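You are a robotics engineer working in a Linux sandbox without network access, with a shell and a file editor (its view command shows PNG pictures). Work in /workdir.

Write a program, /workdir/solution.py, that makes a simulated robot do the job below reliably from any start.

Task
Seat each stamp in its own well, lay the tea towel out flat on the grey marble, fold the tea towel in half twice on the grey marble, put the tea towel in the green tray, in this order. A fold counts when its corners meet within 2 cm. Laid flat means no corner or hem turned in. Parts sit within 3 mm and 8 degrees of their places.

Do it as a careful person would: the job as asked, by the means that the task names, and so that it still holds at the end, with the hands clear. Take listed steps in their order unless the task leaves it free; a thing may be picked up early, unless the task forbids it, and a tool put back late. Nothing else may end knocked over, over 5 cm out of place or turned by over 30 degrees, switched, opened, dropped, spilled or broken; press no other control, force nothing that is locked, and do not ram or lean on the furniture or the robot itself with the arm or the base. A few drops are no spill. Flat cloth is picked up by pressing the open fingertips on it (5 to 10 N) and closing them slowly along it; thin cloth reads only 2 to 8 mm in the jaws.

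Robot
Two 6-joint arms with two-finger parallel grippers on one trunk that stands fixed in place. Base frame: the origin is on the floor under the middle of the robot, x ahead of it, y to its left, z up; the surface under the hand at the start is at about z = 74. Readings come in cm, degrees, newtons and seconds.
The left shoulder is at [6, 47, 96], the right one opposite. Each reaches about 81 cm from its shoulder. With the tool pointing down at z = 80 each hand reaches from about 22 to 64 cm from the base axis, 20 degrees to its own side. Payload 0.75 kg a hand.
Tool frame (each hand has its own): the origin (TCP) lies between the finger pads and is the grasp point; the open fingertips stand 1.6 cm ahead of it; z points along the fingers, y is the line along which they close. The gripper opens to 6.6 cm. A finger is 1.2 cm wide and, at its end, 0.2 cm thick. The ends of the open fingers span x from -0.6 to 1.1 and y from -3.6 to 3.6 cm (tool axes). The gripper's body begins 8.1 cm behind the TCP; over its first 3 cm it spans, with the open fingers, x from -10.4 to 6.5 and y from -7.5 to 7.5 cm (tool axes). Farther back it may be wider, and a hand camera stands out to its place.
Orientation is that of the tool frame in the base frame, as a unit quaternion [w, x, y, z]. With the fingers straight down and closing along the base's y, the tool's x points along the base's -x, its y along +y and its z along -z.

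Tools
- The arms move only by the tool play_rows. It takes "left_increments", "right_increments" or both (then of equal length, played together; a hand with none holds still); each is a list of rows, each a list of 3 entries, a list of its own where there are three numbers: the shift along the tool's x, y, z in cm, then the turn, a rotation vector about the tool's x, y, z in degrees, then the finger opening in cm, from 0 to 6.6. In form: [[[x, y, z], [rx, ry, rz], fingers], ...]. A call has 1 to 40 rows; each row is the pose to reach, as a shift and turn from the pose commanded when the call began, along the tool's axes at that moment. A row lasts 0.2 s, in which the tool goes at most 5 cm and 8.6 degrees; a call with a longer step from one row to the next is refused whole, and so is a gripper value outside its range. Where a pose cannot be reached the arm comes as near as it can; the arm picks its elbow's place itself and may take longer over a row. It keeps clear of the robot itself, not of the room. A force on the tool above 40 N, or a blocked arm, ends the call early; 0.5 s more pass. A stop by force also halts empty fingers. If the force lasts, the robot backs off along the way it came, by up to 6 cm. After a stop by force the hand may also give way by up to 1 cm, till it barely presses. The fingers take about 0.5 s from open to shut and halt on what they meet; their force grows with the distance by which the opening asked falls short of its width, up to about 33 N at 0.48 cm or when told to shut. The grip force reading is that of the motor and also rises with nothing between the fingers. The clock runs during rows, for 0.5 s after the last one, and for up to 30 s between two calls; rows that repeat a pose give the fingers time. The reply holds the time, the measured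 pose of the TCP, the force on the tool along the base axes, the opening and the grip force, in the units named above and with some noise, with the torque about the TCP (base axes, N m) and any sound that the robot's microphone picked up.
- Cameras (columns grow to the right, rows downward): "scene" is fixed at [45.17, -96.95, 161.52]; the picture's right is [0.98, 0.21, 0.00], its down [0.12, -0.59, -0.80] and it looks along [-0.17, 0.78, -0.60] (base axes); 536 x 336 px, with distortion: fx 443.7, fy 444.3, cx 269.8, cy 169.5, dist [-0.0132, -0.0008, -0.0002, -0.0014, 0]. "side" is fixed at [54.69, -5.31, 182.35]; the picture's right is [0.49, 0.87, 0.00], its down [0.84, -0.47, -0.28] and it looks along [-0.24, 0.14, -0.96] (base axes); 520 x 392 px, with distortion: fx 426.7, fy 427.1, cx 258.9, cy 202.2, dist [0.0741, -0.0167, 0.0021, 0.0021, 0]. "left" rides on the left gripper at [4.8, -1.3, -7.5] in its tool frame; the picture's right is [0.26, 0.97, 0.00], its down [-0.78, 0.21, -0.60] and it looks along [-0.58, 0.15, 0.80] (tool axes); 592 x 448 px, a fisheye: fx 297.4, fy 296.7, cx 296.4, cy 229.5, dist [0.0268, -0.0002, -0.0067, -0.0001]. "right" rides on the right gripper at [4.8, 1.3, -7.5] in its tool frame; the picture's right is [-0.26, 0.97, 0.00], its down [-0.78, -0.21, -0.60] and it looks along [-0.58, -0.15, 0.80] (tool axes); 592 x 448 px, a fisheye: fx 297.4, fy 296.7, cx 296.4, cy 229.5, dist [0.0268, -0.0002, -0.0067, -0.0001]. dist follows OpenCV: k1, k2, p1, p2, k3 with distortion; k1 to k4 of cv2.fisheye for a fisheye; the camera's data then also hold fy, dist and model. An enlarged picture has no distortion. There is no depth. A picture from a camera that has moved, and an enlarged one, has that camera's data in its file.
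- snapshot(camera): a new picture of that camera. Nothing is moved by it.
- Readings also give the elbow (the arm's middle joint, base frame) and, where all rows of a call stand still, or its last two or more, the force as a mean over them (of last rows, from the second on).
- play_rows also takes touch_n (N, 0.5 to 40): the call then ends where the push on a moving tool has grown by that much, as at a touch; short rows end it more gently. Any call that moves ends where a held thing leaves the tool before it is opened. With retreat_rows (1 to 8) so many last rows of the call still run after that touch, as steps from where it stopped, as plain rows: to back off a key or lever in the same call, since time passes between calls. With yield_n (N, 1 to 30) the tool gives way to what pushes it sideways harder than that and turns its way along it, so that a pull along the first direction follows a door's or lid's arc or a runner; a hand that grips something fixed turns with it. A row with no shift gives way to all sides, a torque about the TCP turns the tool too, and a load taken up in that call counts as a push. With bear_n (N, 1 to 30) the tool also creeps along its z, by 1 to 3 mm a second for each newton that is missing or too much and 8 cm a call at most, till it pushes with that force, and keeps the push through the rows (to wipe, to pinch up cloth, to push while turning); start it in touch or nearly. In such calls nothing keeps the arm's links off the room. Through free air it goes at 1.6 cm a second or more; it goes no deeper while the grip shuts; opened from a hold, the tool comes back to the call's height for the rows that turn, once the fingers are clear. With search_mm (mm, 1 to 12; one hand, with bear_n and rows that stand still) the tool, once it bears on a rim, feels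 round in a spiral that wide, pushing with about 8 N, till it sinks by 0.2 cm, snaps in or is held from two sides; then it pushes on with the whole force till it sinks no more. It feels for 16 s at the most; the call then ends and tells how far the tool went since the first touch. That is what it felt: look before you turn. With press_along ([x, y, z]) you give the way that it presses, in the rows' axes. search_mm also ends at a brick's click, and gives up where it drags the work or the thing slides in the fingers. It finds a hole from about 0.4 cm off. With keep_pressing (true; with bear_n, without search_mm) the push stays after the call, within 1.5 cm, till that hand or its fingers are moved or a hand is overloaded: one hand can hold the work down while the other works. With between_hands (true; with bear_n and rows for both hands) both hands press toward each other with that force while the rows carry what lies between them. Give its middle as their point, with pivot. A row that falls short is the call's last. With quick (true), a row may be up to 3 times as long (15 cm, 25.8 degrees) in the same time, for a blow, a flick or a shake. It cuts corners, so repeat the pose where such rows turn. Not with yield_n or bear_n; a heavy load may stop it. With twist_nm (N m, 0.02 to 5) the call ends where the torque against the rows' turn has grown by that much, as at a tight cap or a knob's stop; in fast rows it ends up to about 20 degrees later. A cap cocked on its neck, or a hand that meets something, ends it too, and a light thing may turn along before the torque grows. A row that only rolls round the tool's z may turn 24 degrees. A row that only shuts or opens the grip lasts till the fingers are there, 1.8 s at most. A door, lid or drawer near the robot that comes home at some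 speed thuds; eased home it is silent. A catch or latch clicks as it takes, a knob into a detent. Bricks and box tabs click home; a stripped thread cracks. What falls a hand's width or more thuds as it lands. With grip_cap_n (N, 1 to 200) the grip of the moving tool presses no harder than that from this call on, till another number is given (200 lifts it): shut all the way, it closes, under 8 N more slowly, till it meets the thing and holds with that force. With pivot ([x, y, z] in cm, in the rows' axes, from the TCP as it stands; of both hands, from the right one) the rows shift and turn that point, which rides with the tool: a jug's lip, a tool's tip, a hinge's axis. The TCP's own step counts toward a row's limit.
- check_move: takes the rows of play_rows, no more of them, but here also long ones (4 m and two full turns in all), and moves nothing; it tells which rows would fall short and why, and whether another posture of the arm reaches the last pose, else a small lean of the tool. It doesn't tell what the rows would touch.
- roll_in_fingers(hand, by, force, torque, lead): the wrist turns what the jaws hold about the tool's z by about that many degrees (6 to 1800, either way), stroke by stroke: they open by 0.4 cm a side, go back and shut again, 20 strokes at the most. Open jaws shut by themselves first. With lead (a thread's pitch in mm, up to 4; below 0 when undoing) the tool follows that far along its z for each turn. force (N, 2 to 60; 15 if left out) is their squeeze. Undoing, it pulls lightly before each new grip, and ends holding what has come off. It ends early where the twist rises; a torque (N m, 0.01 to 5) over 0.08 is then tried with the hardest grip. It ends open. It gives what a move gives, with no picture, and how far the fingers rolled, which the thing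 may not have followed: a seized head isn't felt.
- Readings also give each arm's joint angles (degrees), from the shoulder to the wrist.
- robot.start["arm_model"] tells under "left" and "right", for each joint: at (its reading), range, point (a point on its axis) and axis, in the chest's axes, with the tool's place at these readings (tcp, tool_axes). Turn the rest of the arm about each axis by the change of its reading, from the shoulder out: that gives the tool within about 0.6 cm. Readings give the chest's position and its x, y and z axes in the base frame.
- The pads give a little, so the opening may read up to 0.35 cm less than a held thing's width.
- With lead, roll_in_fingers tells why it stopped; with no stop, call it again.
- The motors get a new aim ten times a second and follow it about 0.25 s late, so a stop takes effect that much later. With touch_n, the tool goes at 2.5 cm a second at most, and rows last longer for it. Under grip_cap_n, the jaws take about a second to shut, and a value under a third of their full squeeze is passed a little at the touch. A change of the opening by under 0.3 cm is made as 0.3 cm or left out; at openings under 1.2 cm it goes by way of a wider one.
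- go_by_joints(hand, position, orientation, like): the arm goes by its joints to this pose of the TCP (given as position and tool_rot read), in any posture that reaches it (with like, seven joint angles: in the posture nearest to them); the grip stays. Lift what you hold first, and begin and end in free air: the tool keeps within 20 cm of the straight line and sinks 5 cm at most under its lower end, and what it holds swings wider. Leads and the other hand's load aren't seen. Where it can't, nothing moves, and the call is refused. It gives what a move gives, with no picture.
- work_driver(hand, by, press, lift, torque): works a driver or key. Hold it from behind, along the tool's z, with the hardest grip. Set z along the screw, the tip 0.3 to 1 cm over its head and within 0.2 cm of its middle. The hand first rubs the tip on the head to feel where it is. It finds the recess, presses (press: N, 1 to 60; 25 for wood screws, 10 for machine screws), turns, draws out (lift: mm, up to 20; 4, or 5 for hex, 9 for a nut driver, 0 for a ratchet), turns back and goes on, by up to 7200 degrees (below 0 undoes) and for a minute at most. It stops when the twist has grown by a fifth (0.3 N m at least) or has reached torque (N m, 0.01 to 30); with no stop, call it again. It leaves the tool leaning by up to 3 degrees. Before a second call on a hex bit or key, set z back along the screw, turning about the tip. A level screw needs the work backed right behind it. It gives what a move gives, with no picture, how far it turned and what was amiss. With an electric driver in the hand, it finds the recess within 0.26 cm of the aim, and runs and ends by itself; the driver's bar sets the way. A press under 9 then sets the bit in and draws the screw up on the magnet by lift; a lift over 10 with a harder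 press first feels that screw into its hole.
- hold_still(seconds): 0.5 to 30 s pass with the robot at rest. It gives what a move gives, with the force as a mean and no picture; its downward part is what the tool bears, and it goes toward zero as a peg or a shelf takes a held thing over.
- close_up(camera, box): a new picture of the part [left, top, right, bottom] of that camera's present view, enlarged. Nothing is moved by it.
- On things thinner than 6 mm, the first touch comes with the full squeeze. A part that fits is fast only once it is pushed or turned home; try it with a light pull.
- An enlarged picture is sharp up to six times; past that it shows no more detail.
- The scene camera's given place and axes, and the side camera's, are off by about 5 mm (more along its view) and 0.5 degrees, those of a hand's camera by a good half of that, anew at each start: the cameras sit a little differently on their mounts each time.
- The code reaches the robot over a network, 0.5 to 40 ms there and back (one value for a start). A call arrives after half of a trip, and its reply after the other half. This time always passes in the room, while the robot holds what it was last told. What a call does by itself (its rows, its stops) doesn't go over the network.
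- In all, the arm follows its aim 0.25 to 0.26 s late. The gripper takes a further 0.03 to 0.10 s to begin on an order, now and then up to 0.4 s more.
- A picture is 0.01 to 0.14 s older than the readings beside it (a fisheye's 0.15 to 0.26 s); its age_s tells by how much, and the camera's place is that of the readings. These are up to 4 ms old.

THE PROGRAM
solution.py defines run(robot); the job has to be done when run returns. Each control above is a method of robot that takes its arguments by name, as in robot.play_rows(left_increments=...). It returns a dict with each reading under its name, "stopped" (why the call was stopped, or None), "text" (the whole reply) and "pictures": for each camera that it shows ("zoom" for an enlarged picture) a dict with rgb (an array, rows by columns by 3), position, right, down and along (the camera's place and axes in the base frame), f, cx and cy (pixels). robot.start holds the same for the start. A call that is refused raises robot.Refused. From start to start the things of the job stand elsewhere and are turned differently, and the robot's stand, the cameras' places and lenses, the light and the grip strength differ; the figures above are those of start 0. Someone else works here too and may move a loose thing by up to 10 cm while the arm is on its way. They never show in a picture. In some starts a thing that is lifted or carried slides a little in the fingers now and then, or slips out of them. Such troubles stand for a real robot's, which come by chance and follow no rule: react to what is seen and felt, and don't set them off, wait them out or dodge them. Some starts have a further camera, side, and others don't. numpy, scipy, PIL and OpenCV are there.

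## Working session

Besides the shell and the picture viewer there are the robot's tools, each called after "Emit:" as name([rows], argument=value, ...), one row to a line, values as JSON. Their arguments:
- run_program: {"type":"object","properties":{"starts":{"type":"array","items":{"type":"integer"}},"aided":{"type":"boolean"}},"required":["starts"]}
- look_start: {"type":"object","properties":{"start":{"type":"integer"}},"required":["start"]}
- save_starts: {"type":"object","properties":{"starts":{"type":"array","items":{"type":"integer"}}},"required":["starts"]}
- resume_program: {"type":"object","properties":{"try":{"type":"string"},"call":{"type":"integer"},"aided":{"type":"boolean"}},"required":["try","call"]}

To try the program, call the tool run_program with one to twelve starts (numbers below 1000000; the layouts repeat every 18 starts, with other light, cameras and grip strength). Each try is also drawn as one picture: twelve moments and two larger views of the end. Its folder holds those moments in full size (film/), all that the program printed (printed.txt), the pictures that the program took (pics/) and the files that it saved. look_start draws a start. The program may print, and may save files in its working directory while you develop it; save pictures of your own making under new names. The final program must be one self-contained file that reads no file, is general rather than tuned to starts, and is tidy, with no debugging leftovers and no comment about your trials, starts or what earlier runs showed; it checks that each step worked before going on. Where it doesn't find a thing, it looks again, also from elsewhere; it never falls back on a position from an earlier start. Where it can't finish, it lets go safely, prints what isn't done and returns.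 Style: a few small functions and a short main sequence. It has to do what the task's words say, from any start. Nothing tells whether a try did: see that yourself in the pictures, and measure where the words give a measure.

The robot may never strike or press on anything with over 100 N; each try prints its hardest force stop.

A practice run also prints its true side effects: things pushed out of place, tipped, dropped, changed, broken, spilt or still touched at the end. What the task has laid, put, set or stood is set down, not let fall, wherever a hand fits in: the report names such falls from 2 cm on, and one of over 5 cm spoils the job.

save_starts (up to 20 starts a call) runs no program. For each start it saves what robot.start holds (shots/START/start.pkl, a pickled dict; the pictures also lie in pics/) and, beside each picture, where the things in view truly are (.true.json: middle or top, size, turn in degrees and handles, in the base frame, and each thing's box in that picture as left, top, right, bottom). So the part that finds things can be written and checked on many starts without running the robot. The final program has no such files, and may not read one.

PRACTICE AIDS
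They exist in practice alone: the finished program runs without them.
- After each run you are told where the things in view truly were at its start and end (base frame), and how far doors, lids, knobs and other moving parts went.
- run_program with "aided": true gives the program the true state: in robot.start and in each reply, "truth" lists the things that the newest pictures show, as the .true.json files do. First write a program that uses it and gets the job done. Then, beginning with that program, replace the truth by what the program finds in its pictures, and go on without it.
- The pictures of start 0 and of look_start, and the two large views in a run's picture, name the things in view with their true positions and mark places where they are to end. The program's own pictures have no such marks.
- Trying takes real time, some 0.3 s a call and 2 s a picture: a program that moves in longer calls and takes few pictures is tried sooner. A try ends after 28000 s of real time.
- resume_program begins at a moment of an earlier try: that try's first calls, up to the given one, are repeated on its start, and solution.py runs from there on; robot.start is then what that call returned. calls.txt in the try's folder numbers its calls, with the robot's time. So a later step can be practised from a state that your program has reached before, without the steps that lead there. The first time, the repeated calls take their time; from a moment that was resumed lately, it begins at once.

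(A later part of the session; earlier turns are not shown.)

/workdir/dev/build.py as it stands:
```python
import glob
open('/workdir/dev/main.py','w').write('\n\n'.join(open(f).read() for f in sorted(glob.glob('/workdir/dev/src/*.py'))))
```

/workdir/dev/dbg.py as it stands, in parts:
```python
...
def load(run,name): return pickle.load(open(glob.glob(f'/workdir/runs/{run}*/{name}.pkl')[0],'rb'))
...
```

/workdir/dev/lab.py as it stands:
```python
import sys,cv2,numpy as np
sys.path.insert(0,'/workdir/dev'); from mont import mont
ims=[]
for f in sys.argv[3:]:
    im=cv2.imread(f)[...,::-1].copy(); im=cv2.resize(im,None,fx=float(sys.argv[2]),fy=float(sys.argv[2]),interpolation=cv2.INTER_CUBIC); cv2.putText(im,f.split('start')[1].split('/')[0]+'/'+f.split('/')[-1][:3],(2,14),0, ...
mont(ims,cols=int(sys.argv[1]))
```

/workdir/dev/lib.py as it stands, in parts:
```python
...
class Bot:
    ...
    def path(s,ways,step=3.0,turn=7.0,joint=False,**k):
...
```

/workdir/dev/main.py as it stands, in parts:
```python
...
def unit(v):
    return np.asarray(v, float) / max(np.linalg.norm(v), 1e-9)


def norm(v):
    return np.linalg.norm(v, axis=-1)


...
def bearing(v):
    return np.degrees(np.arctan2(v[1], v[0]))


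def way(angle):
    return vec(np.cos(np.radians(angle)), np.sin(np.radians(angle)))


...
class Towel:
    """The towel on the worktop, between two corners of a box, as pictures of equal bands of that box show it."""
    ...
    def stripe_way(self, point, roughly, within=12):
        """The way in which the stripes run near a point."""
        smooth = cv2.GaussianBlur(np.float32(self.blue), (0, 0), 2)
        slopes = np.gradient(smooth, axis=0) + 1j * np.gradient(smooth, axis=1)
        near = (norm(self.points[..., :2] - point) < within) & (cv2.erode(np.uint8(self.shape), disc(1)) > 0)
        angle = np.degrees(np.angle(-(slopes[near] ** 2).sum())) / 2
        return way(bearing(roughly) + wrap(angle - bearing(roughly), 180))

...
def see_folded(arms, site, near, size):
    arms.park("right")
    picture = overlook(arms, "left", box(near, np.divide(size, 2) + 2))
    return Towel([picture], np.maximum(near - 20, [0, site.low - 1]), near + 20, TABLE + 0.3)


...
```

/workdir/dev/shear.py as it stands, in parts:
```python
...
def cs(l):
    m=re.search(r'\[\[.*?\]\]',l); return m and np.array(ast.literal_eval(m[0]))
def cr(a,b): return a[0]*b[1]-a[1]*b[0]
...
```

```bash
cd /workdir; python3 dev/lab.py 4 1.3 runs/079_start91/dbg/{008_survey,011_see_folded,012_see_folded,013_put_in_tray}.jpg runs/079_start92/dbg/{009_survey,012_see_folded,013_see_folded,014_put_in_tray}.jpg $(ls runs/077_start89/dbg/*{survey,see_folded,put_in_tray}.jpg | sort | tail -4); for d in runs/079_start91 runs/079_start92 runs/077_start89; do echo $d; sed -n '/CHECKPOINT flat/,$p' $d/log.txt | grep -v pressed | cut -c1-330; done
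```

```text
runs/079_start91
CHECKPOINT flat call 342 time 457.5
[470s/953] come_down right spot [29.1  1.9] yaw 84 z miss 0.6
[479s/979] pinch right spot [29.1  1.9] miss [ 0.1 -0.   0.1] lean 1 w 3.4 gap 0.27 roll 0.11 nearest c1 1.4 
[480s/982] lift True [0.27] [[26.2,44.2,74.9],[29.4,0.4,75.4],[57.3,-0.4,74.2],[56.9,44.0,74.1]] 0.96 top 77.9
[480s/982] take_corner right (np.float64(0.73), -1, 84)
[487s/998] let_go right [[20.3,30.5,74.8],[39.5,-8.9,75.1],[57.7,-0.5,74.2],[49.8,40.8,74.1]] 0.83 top 78.2
[487s/998] tug [ 9.97 -9.5 ] [[20.3,30.5,74.8],[39.5,-8.9,75.1],[57.7,-0.5,74.2],[49.8,40.8,74.1]] 0.83 top 78.2
[497s/1011] survey sides [38.46 25.86 42.03 31.23] misfit 4.08 12.41 hem 1 [[20.3,30.5,74.8],[39.5,-8.9,75.1],[57.7,-0.5,74.2],[49.8,40.8,74.1]] 0.83 top 78.2
[510s/1030] come_down left spot [54.  19.5] yaw 28 z miss 0.9
[517s/1037] come_down right spot [30.9 11.5] yaw 28 z miss 0.9
[532s/1079] pinch left spot [54.  19.5] miss [-0.3 -0.3  0.1] lean 1 w 3.4 gap 0.19 roll 0.34 nearest c2 20.3 
[531s/0] pinch right spot [30.9 11.5] miss [0.3 0.5 0.3] lean 21 w 3.4 gap 0.24 roll 0.65 nearest c1 20.4 [[21.1,29.9,74.7],[38.0,-7.1,75.1],[58.9,-0.5,74.1],[51.0,39.3,74.1]]
[533s/1082] lift True [0.19, 0.24] [[21.0,29.6,74.7],[38.0,-7.1,75.1],[58.9,-0.5,74.1],[50.9,39.2,74.1]] 0.8 top 78.1
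[547s/1135] let_go left right [[22.9,22.6,74.7],[28.5,20.1,74.6],[54.7,22.2,74.1],[53.9,23.4,74.1]] 0.48 top 77.0
[553s/1144] see_folded sides [29.74 19.88 31.24 20.97] misfit 1.63 [[22.9,22.6,74.7],[28.5,20.1,74.6],[54.7,22.2,74.1],[53.9,23.4,74.1]] 0.48 top 77.0 MAX 31.8 01/23 6.1 1.4 03/12 31.0 26.3
CHECKPOINT half call 400 time 554.1
[562s/1155] come_down left spot [38.2 21.8] yaw 94 z miss 1.0
[570s/1173] come_down right spot [39.3  3.4] yaw 94 z miss 0.9
[582s/1237] pinch left spot [38.2 21.8] miss [-0.1 -0.2  0.2] lean 1 w 6.4 gap 0.41 roll 0.15 nearest c1 6.6 
[582s/0] pinch right spot [39.3  3.4] miss [0.4 0.4 0.2] lean 9 w 6.4 gap 0.38 roll -0.06 nearest c1 18.7 [[26.5,23.6,74.5],[31.6,20.6,74.6],[52.5,22.0,74.1],[51.3,23.3,74.1]]
[583s/1241] lift True [0.41, 0.35] [[26.3,23.4,74.5],[31.4,20.4,74.6],[52.5,21.9,74.1],[51.3,23.2,74.1]] 0.41 top 77.4
[596s/1291] let_go left right [[25.4,24.5,74.6],[25.4,22.3,74.1],[24.1,20.8,74.1],[26.1,22.0,74.1]] 0.27 top 77.6
[603s/1299] see_folded sides [19.09 14.54 22.5  17.12] misfit 2.24 [[25.4,24.5,74.6],[25.4,22.3,74.1],[24.1,20.8,74.1],[26.1,22.0,74.1]] 0.27 top 77.6 MAX 4.0 01/23 2.3 2.3 03/12 2.6 2.0
CHECKPOINT packet call 429 time 604.0
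[609s/1307] find_tray (array([38.4, 56.5]), 6.952946662902832) None None
    shut [[25.6,24.4,74.6],[25.5,22.3,74.2],[24.1,20.8,74.1],[26.1,22.0,74.1]] 77.2 MAX 3.9 01/23 2.1 2.3 03/12 2.5 2.1
[617s/1325] lift True [0.3] [[25.6,24.4,74.6],[25.6,22.2,74.2],[24.2,20.7,74.1],[26.2,22.0,74.1]] 0.26 top 77.5
    end [[28.2,46.7,75.0],[30.5,46.7,74.9],[32.3,46.0,75.7],[30.8,46.7,74.6]] 76.9 MAX 4.2 01/23 2.3 2.0 03/12 2.6 2.1
   tray  {'centre': [39.2, 56.6, 75.1], 'yaw': -83.0, 'tilt': 0, 'foot_top_z': [74.0, 76.2]}
runs/079_start92
CHECKPOINT flat call 342 time 476.5
[490s/1130] come_down right spot [28.2  1.9] yaw 84 z miss 0.5
[493s/1145] pinch right spot [28.2  1.9] miss [0.2 0.1 0.1] lean 1 w 3.4 gap 0.25 roll -0.48 nearest c1 2.1 
[494s/1150] lift True [0.25] [[25.1,40.3,74.1],[27.7,0.8,75.5],[55.7,-0.3,74.4],[53.1,43.1,74.1]] 0.9 top 78.0
[494s/1150] take_corner right (np.float64(0.78), -1, 84)
[502s/1181] let_go right [[20.1,24.9,74.2],[38.6,-9.8,75.1],[55.9,-0.4,74.4],[45.2,39.0,74.1]] 0.77 top 78.0
[502s/1181] tug [ 11.03 -10.5 ] [[20.1,24.9,74.2],[38.6,-9.8,75.1],[55.9,-0.4,74.4],[45.2,39.0,74.1]] 0.77 top 78.0
[511s/1197] survey sides [36.61 26.04 42.16 31.09] misfit 4.76 12.3 hem 1 [[20.1,24.9,74.2],[38.6,-9.8,75.1],[55.9,-0.4,74.4],[45.2,39.0,74.1]] 0.77 top 78.0
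[524s/1215] come_down left spot [52.9 19.1] yaw 31 z miss 0.9
[531s/1223] come_down right spot [30.  10.3] yaw 31 z miss 0.8
[546s/1269] pinch left spot [52.9 19.1] miss [-0.2 -0.3  0.1] lean 0 w 3.4 gap 0.25 roll 0.06 nearest c2 19.7 
[546s/0] pinch right spot [30.  10.3] miss [0.  0.4 0.2] lean 15 w 3.4 gap 0.28 roll 0.54 nearest c0 16.2 [[21.0,24.1,74.2],[37.7,-7.8,75.1],[57.0,-0.4,74.4],[46.5,37.6,74.1]]
[547s/1273] lift True [0.25, 0.28] [[20.9,23.8,74.2],[37.7,-7.8,75.1],[57.0,-0.4,74.4],[46.4,37.6,74.1]] 0.75 top 78.0
[561s/1318] let_go left right [[23.8,23.4,74.1],[24.0,23.1,74.1],[55.6,21.9,74.6],[55.1,23.3,74.4]] 0.49 top 76.2
[567s/1328] see_folded sides [30.27 20.21 31.26 20.76] misfit 1.37 [[23.8,23.4,74.1],[24.0,23.1,74.1],[55.6,21.9,74.6],[55.1,23.3,74.4]] 0.49 top 76.2 MAX 31.8 01/23 0.4 1.5 03/12 31.3 31.6
CHECKPOINT half call 400 time 568.5
[576s/1339] come_down left spot [39.7 22.3] yaw 91 z miss 1.0
[584s/1352] come_down right spot [39.8  3.9] yaw 91 z miss 0.9
[595s/1401] pinch left spot [39.7 22.3] miss [-0.2 -0.2  0.2] lean 1 w 6.4 gap 0.36 roll -0.03 nearest c3 12.1 
[595s/0] pinch right spot [39.8  3.9] miss [0.3 0.3 0.3] lean 11 w 6.4 gap 0.42 roll -0.27 nearest c2 22.1 [[27.4,24.0,74.1],[27.4,23.5,74.2],[53.0,22.1,74.5],[51.5,23.7,74.4]]
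[596s/1406] lift True [0.36, 0.36] [[27.4,24.0,74.1],[27.4,23.4,74.2],[53.0,22.0,74.6],[51.4,23.6,74.4]] 0.4 top 77.8
[609s/1483] let_go left right [[25.8,24.6,74.1],[26.6,23.9,74.4],[24.0,19.9,74.3],[26.0,21.8,74.1]] 0.26 top 77.7
[616s/1493] see_folded sides [19.83 14.94 23.57 16.4 ] misfit 2.43 [[25.8,24.6,74.1],[26.6,23.9,74.4],[24.0,19.9,74.3],[26.0,21.8,74.1]] 0.26 top 77.7 MAX 5.0 01/23 1.1 2.8 03/12 2.8 4.8
CHECKPOINT packet call 429 time 616.6
[621s/1502] find_tray (array([39.81, 56.84]), 12.200459480285645) None None
    shut [[25.8,24.5,74.1],[26.6,23.8,74.3],[24.1,19.7,74.3],[26.1,21.7,74.1]] 77.7 MAX 5.1 01/23 1.1 2.8 03/12 2.8 4.8
[630s/1539] lift True [0.28] [[25.8,24.5,74.1],[26.7,23.8,74.3],[24.1,19.7,74.3],[26.2,21.7,74.1]] 0.26 top 78.6
    end [[29.5,45.6,74.6],[29.5,46.8,74.5],[34.1,45.5,76.0],[31.1,46.9,74.5]] 77.4 MAX 5.0 01/23 1.2 3.6 03/12 2.1 5.0
   tray  {'centre': [39.6, 56.7, 75.1], 'yaw': -78.0, 'tilt': 0, 'foot_top_z': [74.0, 76.2]}
runs/077_start89
CHECKPOINT flat call 151 time 229.6
     middle line {'left': array([53.98, 13.55]), 'right': array([28.04, 14.64])}
[241s/615] slide right [28.04 14.64] [ 0. -4.] [[22.6,32.3,74.1],[26.4,-10.4,74.1],[57.1,-9.0,74.4],[53.3,34.4,74.1]] 0.97 top 75.0
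[251s/631] survey sides [50.07 30.71 44.56 31.73] misfit 7.19 12.79 hem 1 [[22.6,32.3,74.1],[26.4,-10.4,74.1],[57.1,-9.0,74.4],[53.3,34.4,74.1]] 0.97 top 75.0
     middle line {'left': array([53.66, 12.98]), 'right': array([27.17, 11.28])}
[271s/673] pinch left spot [53.7 12.9] miss [-0.1 -0.1  0.4] lean 3 w 3.4 gap 0.27 roll 0.11 nearest c3 19.8
[272s/676] lift left True [0.24] [[24.4,32.1,74.1],[26.5,-10.4,74.1],[58.1,-7.6,74.4],[55.1,32.5,74.1]] 0.93 top 76.4
[290s/738] pinch right spot [27.4 11.2] miss [-0.   0.   0.3] lean 19 w 3.4 gap 0.34 roll 0.37 nearest c0 19.8
[291s/742] lift right True [0.2] [[23.5,30.7,74.1],[25.3,-7.8,74.1],[56.5,-7.5,74.4],[54.5,32.4,74.1]] 0.89 top 77.2
[305s/808] let_go left right [[24.1,17.1,74.1],[23.4,15.9,74.1],[54.8,17.6,74.1],[55.0,17.9,74.2]] 0.5 top 76.2
[312s/816] see_folded sides [31.49 20.18 31.82 20.92] misfit 1.4 [[24.1,17.1,74.1],[23.4,15.9,74.1],[54.8,17.6,74.1],[55.0,17.9,74.2]] 0.5 top 76.2 MAX 31.7 01/23 1.4 0.4 03/12 30.9 31.4
CHECKPOINT half call 205 time 312.8
[331s/881] pinch right spot [40.6 -1.9] miss [ 0.2 -0.1  0.3] lean 9 w 6.4 gap 0.48 roll -0.17 nearest c2 22.6
[332s/885] lift right True [0.37] [[24.1,15.2,74.1],[23.6,13.9,74.1],[54.6,15.6,74.1],[54.8,15.9,74.2]] 0.46 top 77.2
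[350s/958] pinch left spot [39.4 16.4] miss [-0.2 -0.1  0.4] lean 1 w 6.4 gap 0.54 roll 0.5 nearest c0 12.4
[352s/965] lift left True [0.34] [[27.1,17.2,74.1],[25.8,15.5,74.1],[52.5,17.0,74.1],[52.3,17.6,74.2]] 0.42 top 77.8
[365s/1034] let_go left right [[26.8,24.6,74.1],[25.1,22.8,74.2],[24.2,21.6,74.4],[24.8,21.9,74.1]] 0.27 top 76.4
[372s/1043] see_folded sides [19.1  15.9  22.38 16.01] misfit 2.23 [[26.8,24.6,74.1],[25.1,22.8,74.2],[24.2,21.6,74.4],[24.8,21.9,74.1]] 0.27 top 76.4 MAX 4.0 01/23 2.5 0.7 03/12 3.4 1.5
CHECKPOINT packet call 237 time 372.9
[378s/1051] find_tray (array([39.27, 48.36]), -3.5763626098632812) None None
[385.2s/1068s] shut left at [40.18 11.31 76.33] off [ 0.09 -0.2   0.43] F[-15.8, 9.3, 7.1] gap 0.31 q[ 33  58  62  36  84 -41]
    shut [[26.8,24.3,74.1],[25.3,22.6,74.2],[24.3,21.3,74.4],[25.0,21.7,74.1]] 76.7 MAX 3.9 01/23 2.3 0.9 03/12 3.2 1.7
[386s/1072] lift left True [0.31] [[26.8,24.4,74.1],[25.2,22.6,74.2],[24.3,21.3,74.4],[25.0,21.7,74.1]] 0.26 top 77.9
    end [[26.3,42.4,74.5],[28.6,40.4,74.9],[30.0,39.5,75.1],[29.4,39.9,74.5]] 77.0 MAX 4.7 01/23 3.1 0.9 03/12 4.0 1.7
   tray  {'centre': [39.2, 48.5, 75.1], 'yaw': -94.0, 'tilt': 0, 'foot_top_z': [74.0, 76.2]}
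```

View /tmp/a.png

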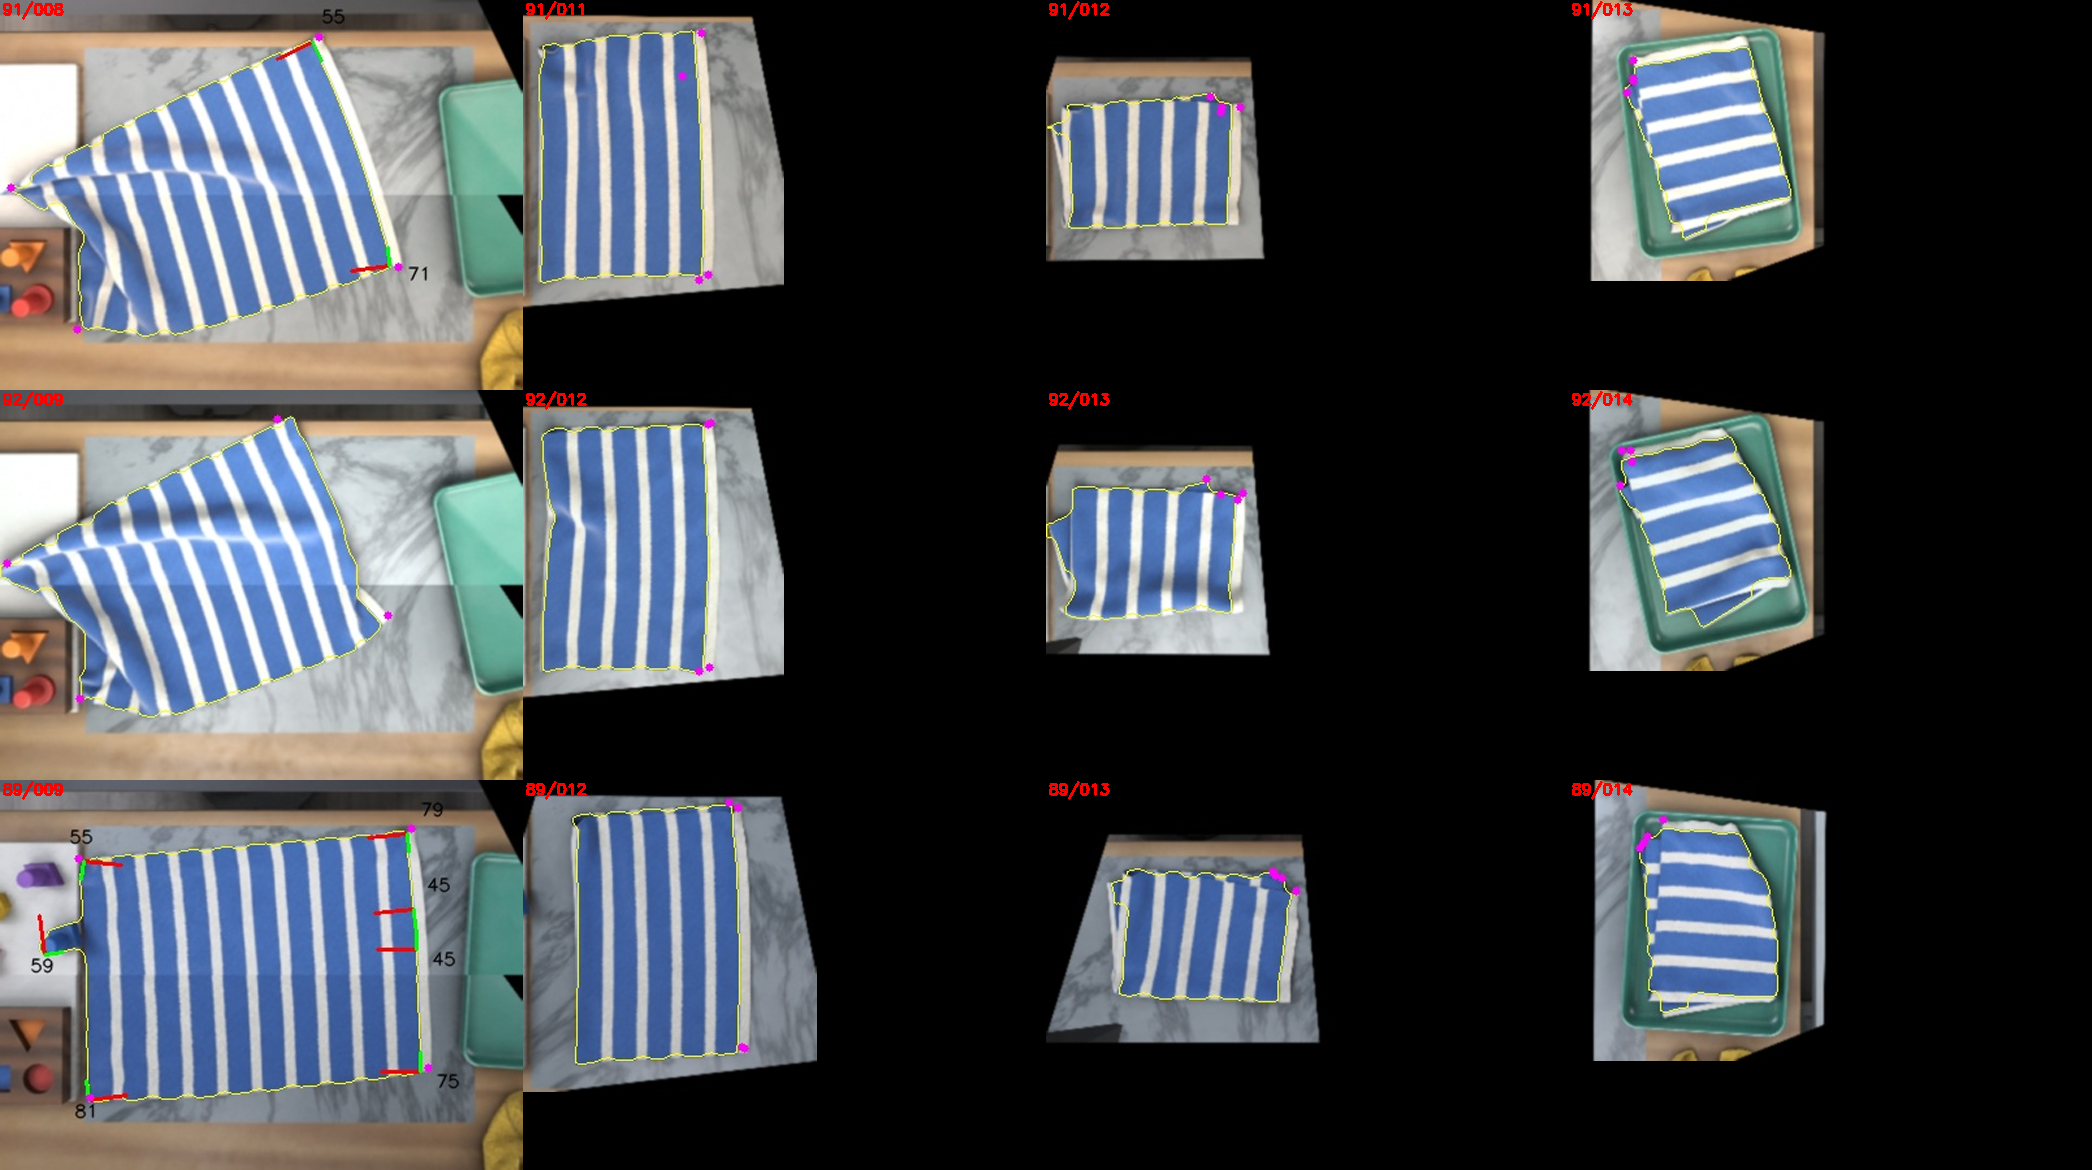

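```bash
cd /workdir; python3 dev/build.py; cat > dev/f2geo.py <<'E'
"""fold 2: where the pinches were, against the bisector of the true hem corners, and what came of it"""
import sys,re,ast,glob,pickle,numpy as np
sys.path.insert(0,'/workdir/dev'); from main import *
def cs(l):
    m=re.search(r'\[\[.*?\]\]',l); return m and np.array(ast.literal_eval(m[0]))
def mx(c): return norm(c[:,None]-c).max()
def arr(s): return np.array([float(x) for x in s.split()])
for d in sys.argv[1:]:
    txt=open(d+'/log.txt').read()
    if 'CHECKPOINT packet' not in txt: continue
    L=txt.split('\n'); SF=[(i,cs(l)) for i,l in enumerate(L) if '] see_folded' in l]
    (i0,H),(i1,P)=SF[-2:]
    f=sorted(glob.glob(d+'/dbg/*see_folded.jpg'))[-2].split('_see')[0]+'.pkl'; k=pickle.load(open(f,'rb')); T=Towel(k['pic'],k['low'],k['high'],k['height'])
    sp={}; coll=any('meet the other' in l for l in L[i0:i1])
    for l in L[i0:i1]:
        m=re.search(r'pinch (left|right) spot \[(.*?)\] miss \[(.*?)\]',l)
        if m: sp[m[1]]=arr(m[2]),arr(m[3])[:2]
    A,B=H[:2,:2].mean(0),H[2:,:2].mean(0); R=abs((A-B)[0])>abs((A-B)[1])
    bot,top=([0,1],[2,3]) if (A[0]>B[0] if R else A[1]<B[1]) else ([2,3],[0,1])
    t=unit(H[top,:2].mean(0)-H[bot,:2].mean(0)); mid=(A+B)/2; hems,crest=('left','right') if R else ('right','left')
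    up=unit(sp[crest][0]-sp[hems][0]); s=T.stripe_way(T.places.mean(0),t,9); 
    nb=way(bearing(t)+90); nb*=np.sign(nb@up)
    ang=lambda v:np.degrees(np.arcsin(v@t))     # tilt toward the top half going to the crest
    ns=way(bearing(s)+90); ns*=np.sign(ns@up)
    # side edges away from the crest
    o=T.outline-mid; a,b=o@nb,o@t; sl=[]
    for sg in(-1,1):
        n=(a>3)&(a<15)&(b*sg>12); sl.append(np.degrees(np.polyfit(a[n],b[n],1)[0]))
    v=np.array([0,1. if R else -1.]); D=P[bot,:2].mean(0)-P[top,:2].mean(0)
    print(d[5:].replace('_start','/'),'R' if R else 'O','X' if coll else ' ',f"hems off {(sp[hems][0]-mid)@t:+.1f} miss {sp[hems][1]@t:+.1f} crest off {(sp[crest][0]-mid)@t:+.1f} miss {sp[crest][1]@t:+.1f} line {ang(up):+.1f} stripes {ang(ns):+.1f} sides {sl[0]:+.1f} {sl[1]:+.1f} | m {-D[0]:+.1f} h {D@v:+.1f}")
E
python3 -W ignore dev/f2geo.py runs/076_start* runs/077_start* runs/079_start*
```

```text
076/57 O   hems off +0.7 miss +0.0 crest off +1.0 miss +0.0 line +1.1 stripes -0.1 sides +0.8 +1.9 | m -1.2 h +2.4
076/59 O   hems off +0.8 miss -0.0 crest off +1.5 miss +0.0 line +2.2 stripes +0.3 sides +1.7 +4.1 | m -9.6 h -1.6
076/61 O X hems off +0.3 miss +1.7 crest off +0.2 miss +0.0 line -0.4 stripes -1.2 sides +1.7 -0.3 | m +1.6 h -1.8
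076/63 O   hems off -0.0 miss +0.3 crest off +0.0 miss -0.2 line +0.3 stripes -1.4 sides +4.9 -1.8 | m +0.6 h -1.1
076/66 O   hems off +0.4 miss +0.1 crest off +0.5 miss -0.2 line +0.2 stripes -0.6 sides +0.8 +1.4 | m -0.3 h +0.4
077/75 O   hems off +0.3 miss +0.3 crest off +0.6 miss -0.0 line +0.9 stripes +0.2 sides -4.7 +6.1 | m -0.1 h -0.4
077/76 O   hems off -0.4 miss -0.0 crest off +0.2 miss -0.1 line +1.7 stripes -1.1 sides -2.3 +5.7 | m +0.8 h -0.8
077/78 O   hems off +0.3 miss -0.0 crest off +1.0 miss -0.2 line +2.2 stripes -0.8 sides +2.1 +2.2 | m -0.8 h +1.5
077/81 O   hems off -0.5 miss +0.1 crest off -0.1 miss -0.3 line +1.2 stripes -2.9 sides +7.8 -3.6 | m -1.4 h +1.2
077/82 O   hems off +0.2 miss +0.2 crest off +0.1 miss -0.3 line -0.1 stripes -1.8 sides +2.4 -2.5 | m -0.3 h -0.7
077/86 O   hems off +0.1 miss +0.0 crest off +0.6 miss -0.3 line +1.7 stripes -1.2 sides +2.4 +0.8 | m -0.2 h -0.6
077/89 R   hems off -0.0 miss +0.2 crest off -0.5 miss -0.2 line -1.5 stripes +1.3 sides -1.2 -1.3 | m +1.5 h -2.0
079/46 O   hems off +0.0 miss +0.3 crest off +0.2 miss -0.3 line +0.6 stripes -0.8 sides +1.8 +0.5 | m -1.5 h +1.4
079/49 O X hems off -0.0 miss +0.7 crest off +0.1 miss -0.2 line +0.2 stripes -0.5 sides +1.5 -0.6 | m +0.4 h -0.5
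079/51 O   hems off +0.2 miss +0.4 crest off +0.8 miss -0.3 line +1.9 stripes -0.3 sides +2.1 +2.5 | m -1.0 h -0.9
079/91 R   hems off +1.8 miss +0.1 crest off +1.6 miss -0.4 line -0.5 stripes +1.4 sides +1.5 -2.5 | m +0.3 h -2.0
079/92 R   hems off -0.1 miss +0.2 crest off -0.6 miss -0.3 line -1.5 stripes -1.0 sides -1.1 -3.4 | m +1.2 h -3.4
079/93 O   hems off +0.2 miss +0.3 crest off +0.4 miss -0.1 line +0.6 stripes -0.5 sides +0.7 +0.9 | m -1.1 h +0.9
079/97 O X hems off -0.2 miss +1.1 crest off -0.0 miss -0.1 line +0.5 stripes -1.3 sides -0.3 +1.1 | m +1.2 h -1.2
```

```bash
cd /workdir; cat > dev/f2pred.py <<'E'
"""fold 2: corners against the pinched line after the lift, and what came of it"""
import sys,re,ast,glob,pickle,numpy as np
sys.path.insert(0,'/workdir/dev'); from main import *
np.set_printoptions(precision=1,suppress=True,sign='+',floatmode='fixed')
def cs(l):
    m=re.search(r'\[\[.*?\]\]',l); return m and np.array(ast.literal_eval(m[0]))
def arr(s): return np.array([float(x) for x in s.split()])
for d in sys.argv[1:]:
    txt=open(d+'/log.txt').read()
    if 'CHECKPOINT packet' not in txt: continue
    L=txt.split('\n'); SF=[(i,cs(l)) for i,l in enumerate(L) if '] see_folded' in l]
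    (i0,H),(i1,P)=SF[-2:]
    sp={}; coll=any('meet the other' in l for l in L[i0:i1])
    for l in L[i0:i1]:
        m=re.search(r'pinch (left|right) spot \[(.*?)\] miss \[(.*?)\]',l)
        if m: sp[m[1]]=arr(m[2]),arr(m[3])[:2]
        if '] lift' in l: Q=cs(l)
    A,B=H[:2,:2].mean(0),H[2:,:2].mean(0); R=abs((A-B)[0])>abs((A-B)[1])
    bot,top=([0,1],[3,2]) if (A[0]>B[0] if R else A[1]<B[1]) else ([3,2],[0,1])
    t=unit(H[top,:2].mean(0)-H[bot,:2].mean(0)); hems,crest=('left','right') if R else ('right','left')
    a,b=sum(sp[hems]),sum(sp[crest]); up=unit(b-a); n=way(bearing(up)+90); n*=np.sign(n@t)
    lb,lt=-(Q[bot,:2]-a)@n,(Q[top,:2]-a)@n; hb,ht=-(Q[bot,:2]-a)@up,-(Q[top,:2]-a)@up
    v=np.array([0,1. if R else -1.]); D=P[bot,:2].mean(0)-P[top,:2].mean(0)
    print(d[5:].replace('_start','/'),'R' if R else 'O','X' if coll else ' ','draw bot',(Q-H)[bot,:2]@t,'top',-(Q-H)[top,:2]@t,'along',-(Q-H)[bot,:2]@up,-(Q-H)[top,:2]@up,f"pred m {(lb-lt).mean():+.1f} h {(hb-ht).mean():+.1f} | m {-D[0]:+.1f} h {D@v:+.1f} | res {-D[0]-(lb-lt).mean():+.1f} {D@v-(hb-ht).mean():+.1f}")
E
python3 -W ignore dev/f2pred.py runs/076_start* runs/077_start* runs/079_start*; python3 dev/lab.py 6 1.2 $(for s in 46 49 51 93 97; do ls runs/079_start$s/dbg/*see_folded.jpg | tail -2; done) $(for s in 75 76 78 86; do ls runs/077_start$s/dbg/*see_folded.jpg | tail -2; done)
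```

```text
076/57 O   draw bot [+4.4 +3.6] top [+2.3 +2.1] along [+0.7 +0.1] [-1.6 -1.7] pred m -0.4 h +2.7 | m -1.2 h +2.4 | res -0.8 -0.2
076/59 O   draw bot [+3.6 +3.4] top [+2.9 +2.5] along [+0.1 -0.1] [-1.1 -1.2] pred m +0.7 h +2.3 | m -9.6 h -1.6 | res -10.3 -3.9
076/61 O X draw bot [+4.5 +4.2] top [+1.8 +1.4] along [+1.0 +1.0] [-1.1 -1.1] pred m +2.0 h -1.3 | m +1.6 h -1.8 | res -0.4 -0.4
076/63 O   draw bot [+1.9 +2.8] top [+1.6 +2.5] along [-0.2 +0.2] [-1.2 -0.6] pred m +0.2 h +0.2 | m +0.6 h -1.1 | res +0.3 -1.3
076/66 O   draw bot [+3.0 +3.1] top [+1.2 +1.9] along [-0.2 -0.4] [-1.4 -0.8] pred m -0.4 h +0.3 | m -0.3 h +0.4 | res +0.1 +0.1
077/75 O   draw bot [+1.4 +1.7] top [+2.2 +2.3] along [-1.1 -1.1] [-0.9 -0.9] pred m +1.8 h -0.2 | m -0.1 h -0.4 | res -1.9 -0.2
077/76 O   draw bot [+1.8 +1.7] top [+2.4 +2.4] along [-0.9 -1.1] [-0.5 -0.4] pred m -0.2 h +0.2 | m +0.8 h -0.8 | res +1.0 -0.9
077/78 O   draw bot [+3.1 +3.0] top [+2.5 +2.5] along [-0.0 +0.0] [-1.2 -1.2] pred m -0.1 h +2.1 | m -0.8 h +1.5 | res -0.7 -0.6
077/81 O   draw bot [+2.9 +2.6] top [+2.7 +2.1] along [-0.0 +0.1] [-1.3 -1.4] pred m -1.2 h +1.3 | m -1.4 h +1.2 | res -0.2 -0.1
077/82 O   draw bot [+3.5 +3.0] top [+3.2 +2.8] along [-0.4 -0.6] [-0.8 -0.7] pred m +0.5 h -0.7 | m -0.3 h -0.7 | res -0.8 +0.0
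077/86 O   draw bot [+2.3 +2.2] top [+3.0 +2.5] along [-0.4 -0.4] [-0.1 -0.2] pred m +0.6 h +0.2 | m -0.2 h -0.6 | res -0.8 -0.8
077/89 R   draw bot [+2.7 +2.3] top [+3.0 +2.4] along [-0.1 -0.4] [-0.2 -0.6] pred m +0.5 h -1.3 | m +1.5 h -2.0 | res +0.9 -0.6
079/46 O   draw bot [+3.1 +3.0] top [+1.8 +2.0] along [+0.7 +0.4] [-1.1 -1.0] pred m -0.4 h +0.9 | m -1.5 h +1.4 | res -1.1 +0.5
079/49 O X draw bot [+2.9 +3.2] top [+2.2 +4.0] along [-0.0 +0.0] [-0.5 +0.5] pred m +1.5 h -1.5 | m +0.4 h -0.5 | res -1.1 +1.0
079/51 O   draw bot [+4.4 +3.5] top [+2.1 +2.0] along [+0.5 +0.4] [-0.4 -0.5] pred m -0.7 h +0.7 | m -1.0 h -0.9 | res -0.3 -1.6
079/91 R   draw bot [+2.6 +2.2] top [+3.4 +2.9] along [+0.0 -0.1] [+0.5 +0.0] pred m +4.6 h -1.4 | m +0.3 h -2.0 | res -4.3 -0.6
079/92 R   draw bot [+3.7 +2.6] top [+3.6 +3.4] along [+0.4 +0.2] [+0.5 +0.2] pred m +0.7 h -1.7 | m +1.2 h -3.4 | res +0.5 -1.7
079/93 O   draw bot [+4.1 +3.6] top [+2.2 +2.3] along [+0.8 +0.4] [-0.2 -0.2] pred m -0.5 h +0.4 | m -1.1 h +0.9 | res -0.5 +0.4
079/97 O X draw bot [+3.8 +3.1] top [+2.9 +3.0] along [+0.2 -0.2] [-0.1 -0.0] pred m +1.7 h -1.8 | m +1.2 h -1.2 | res -0.5 +0.6
```

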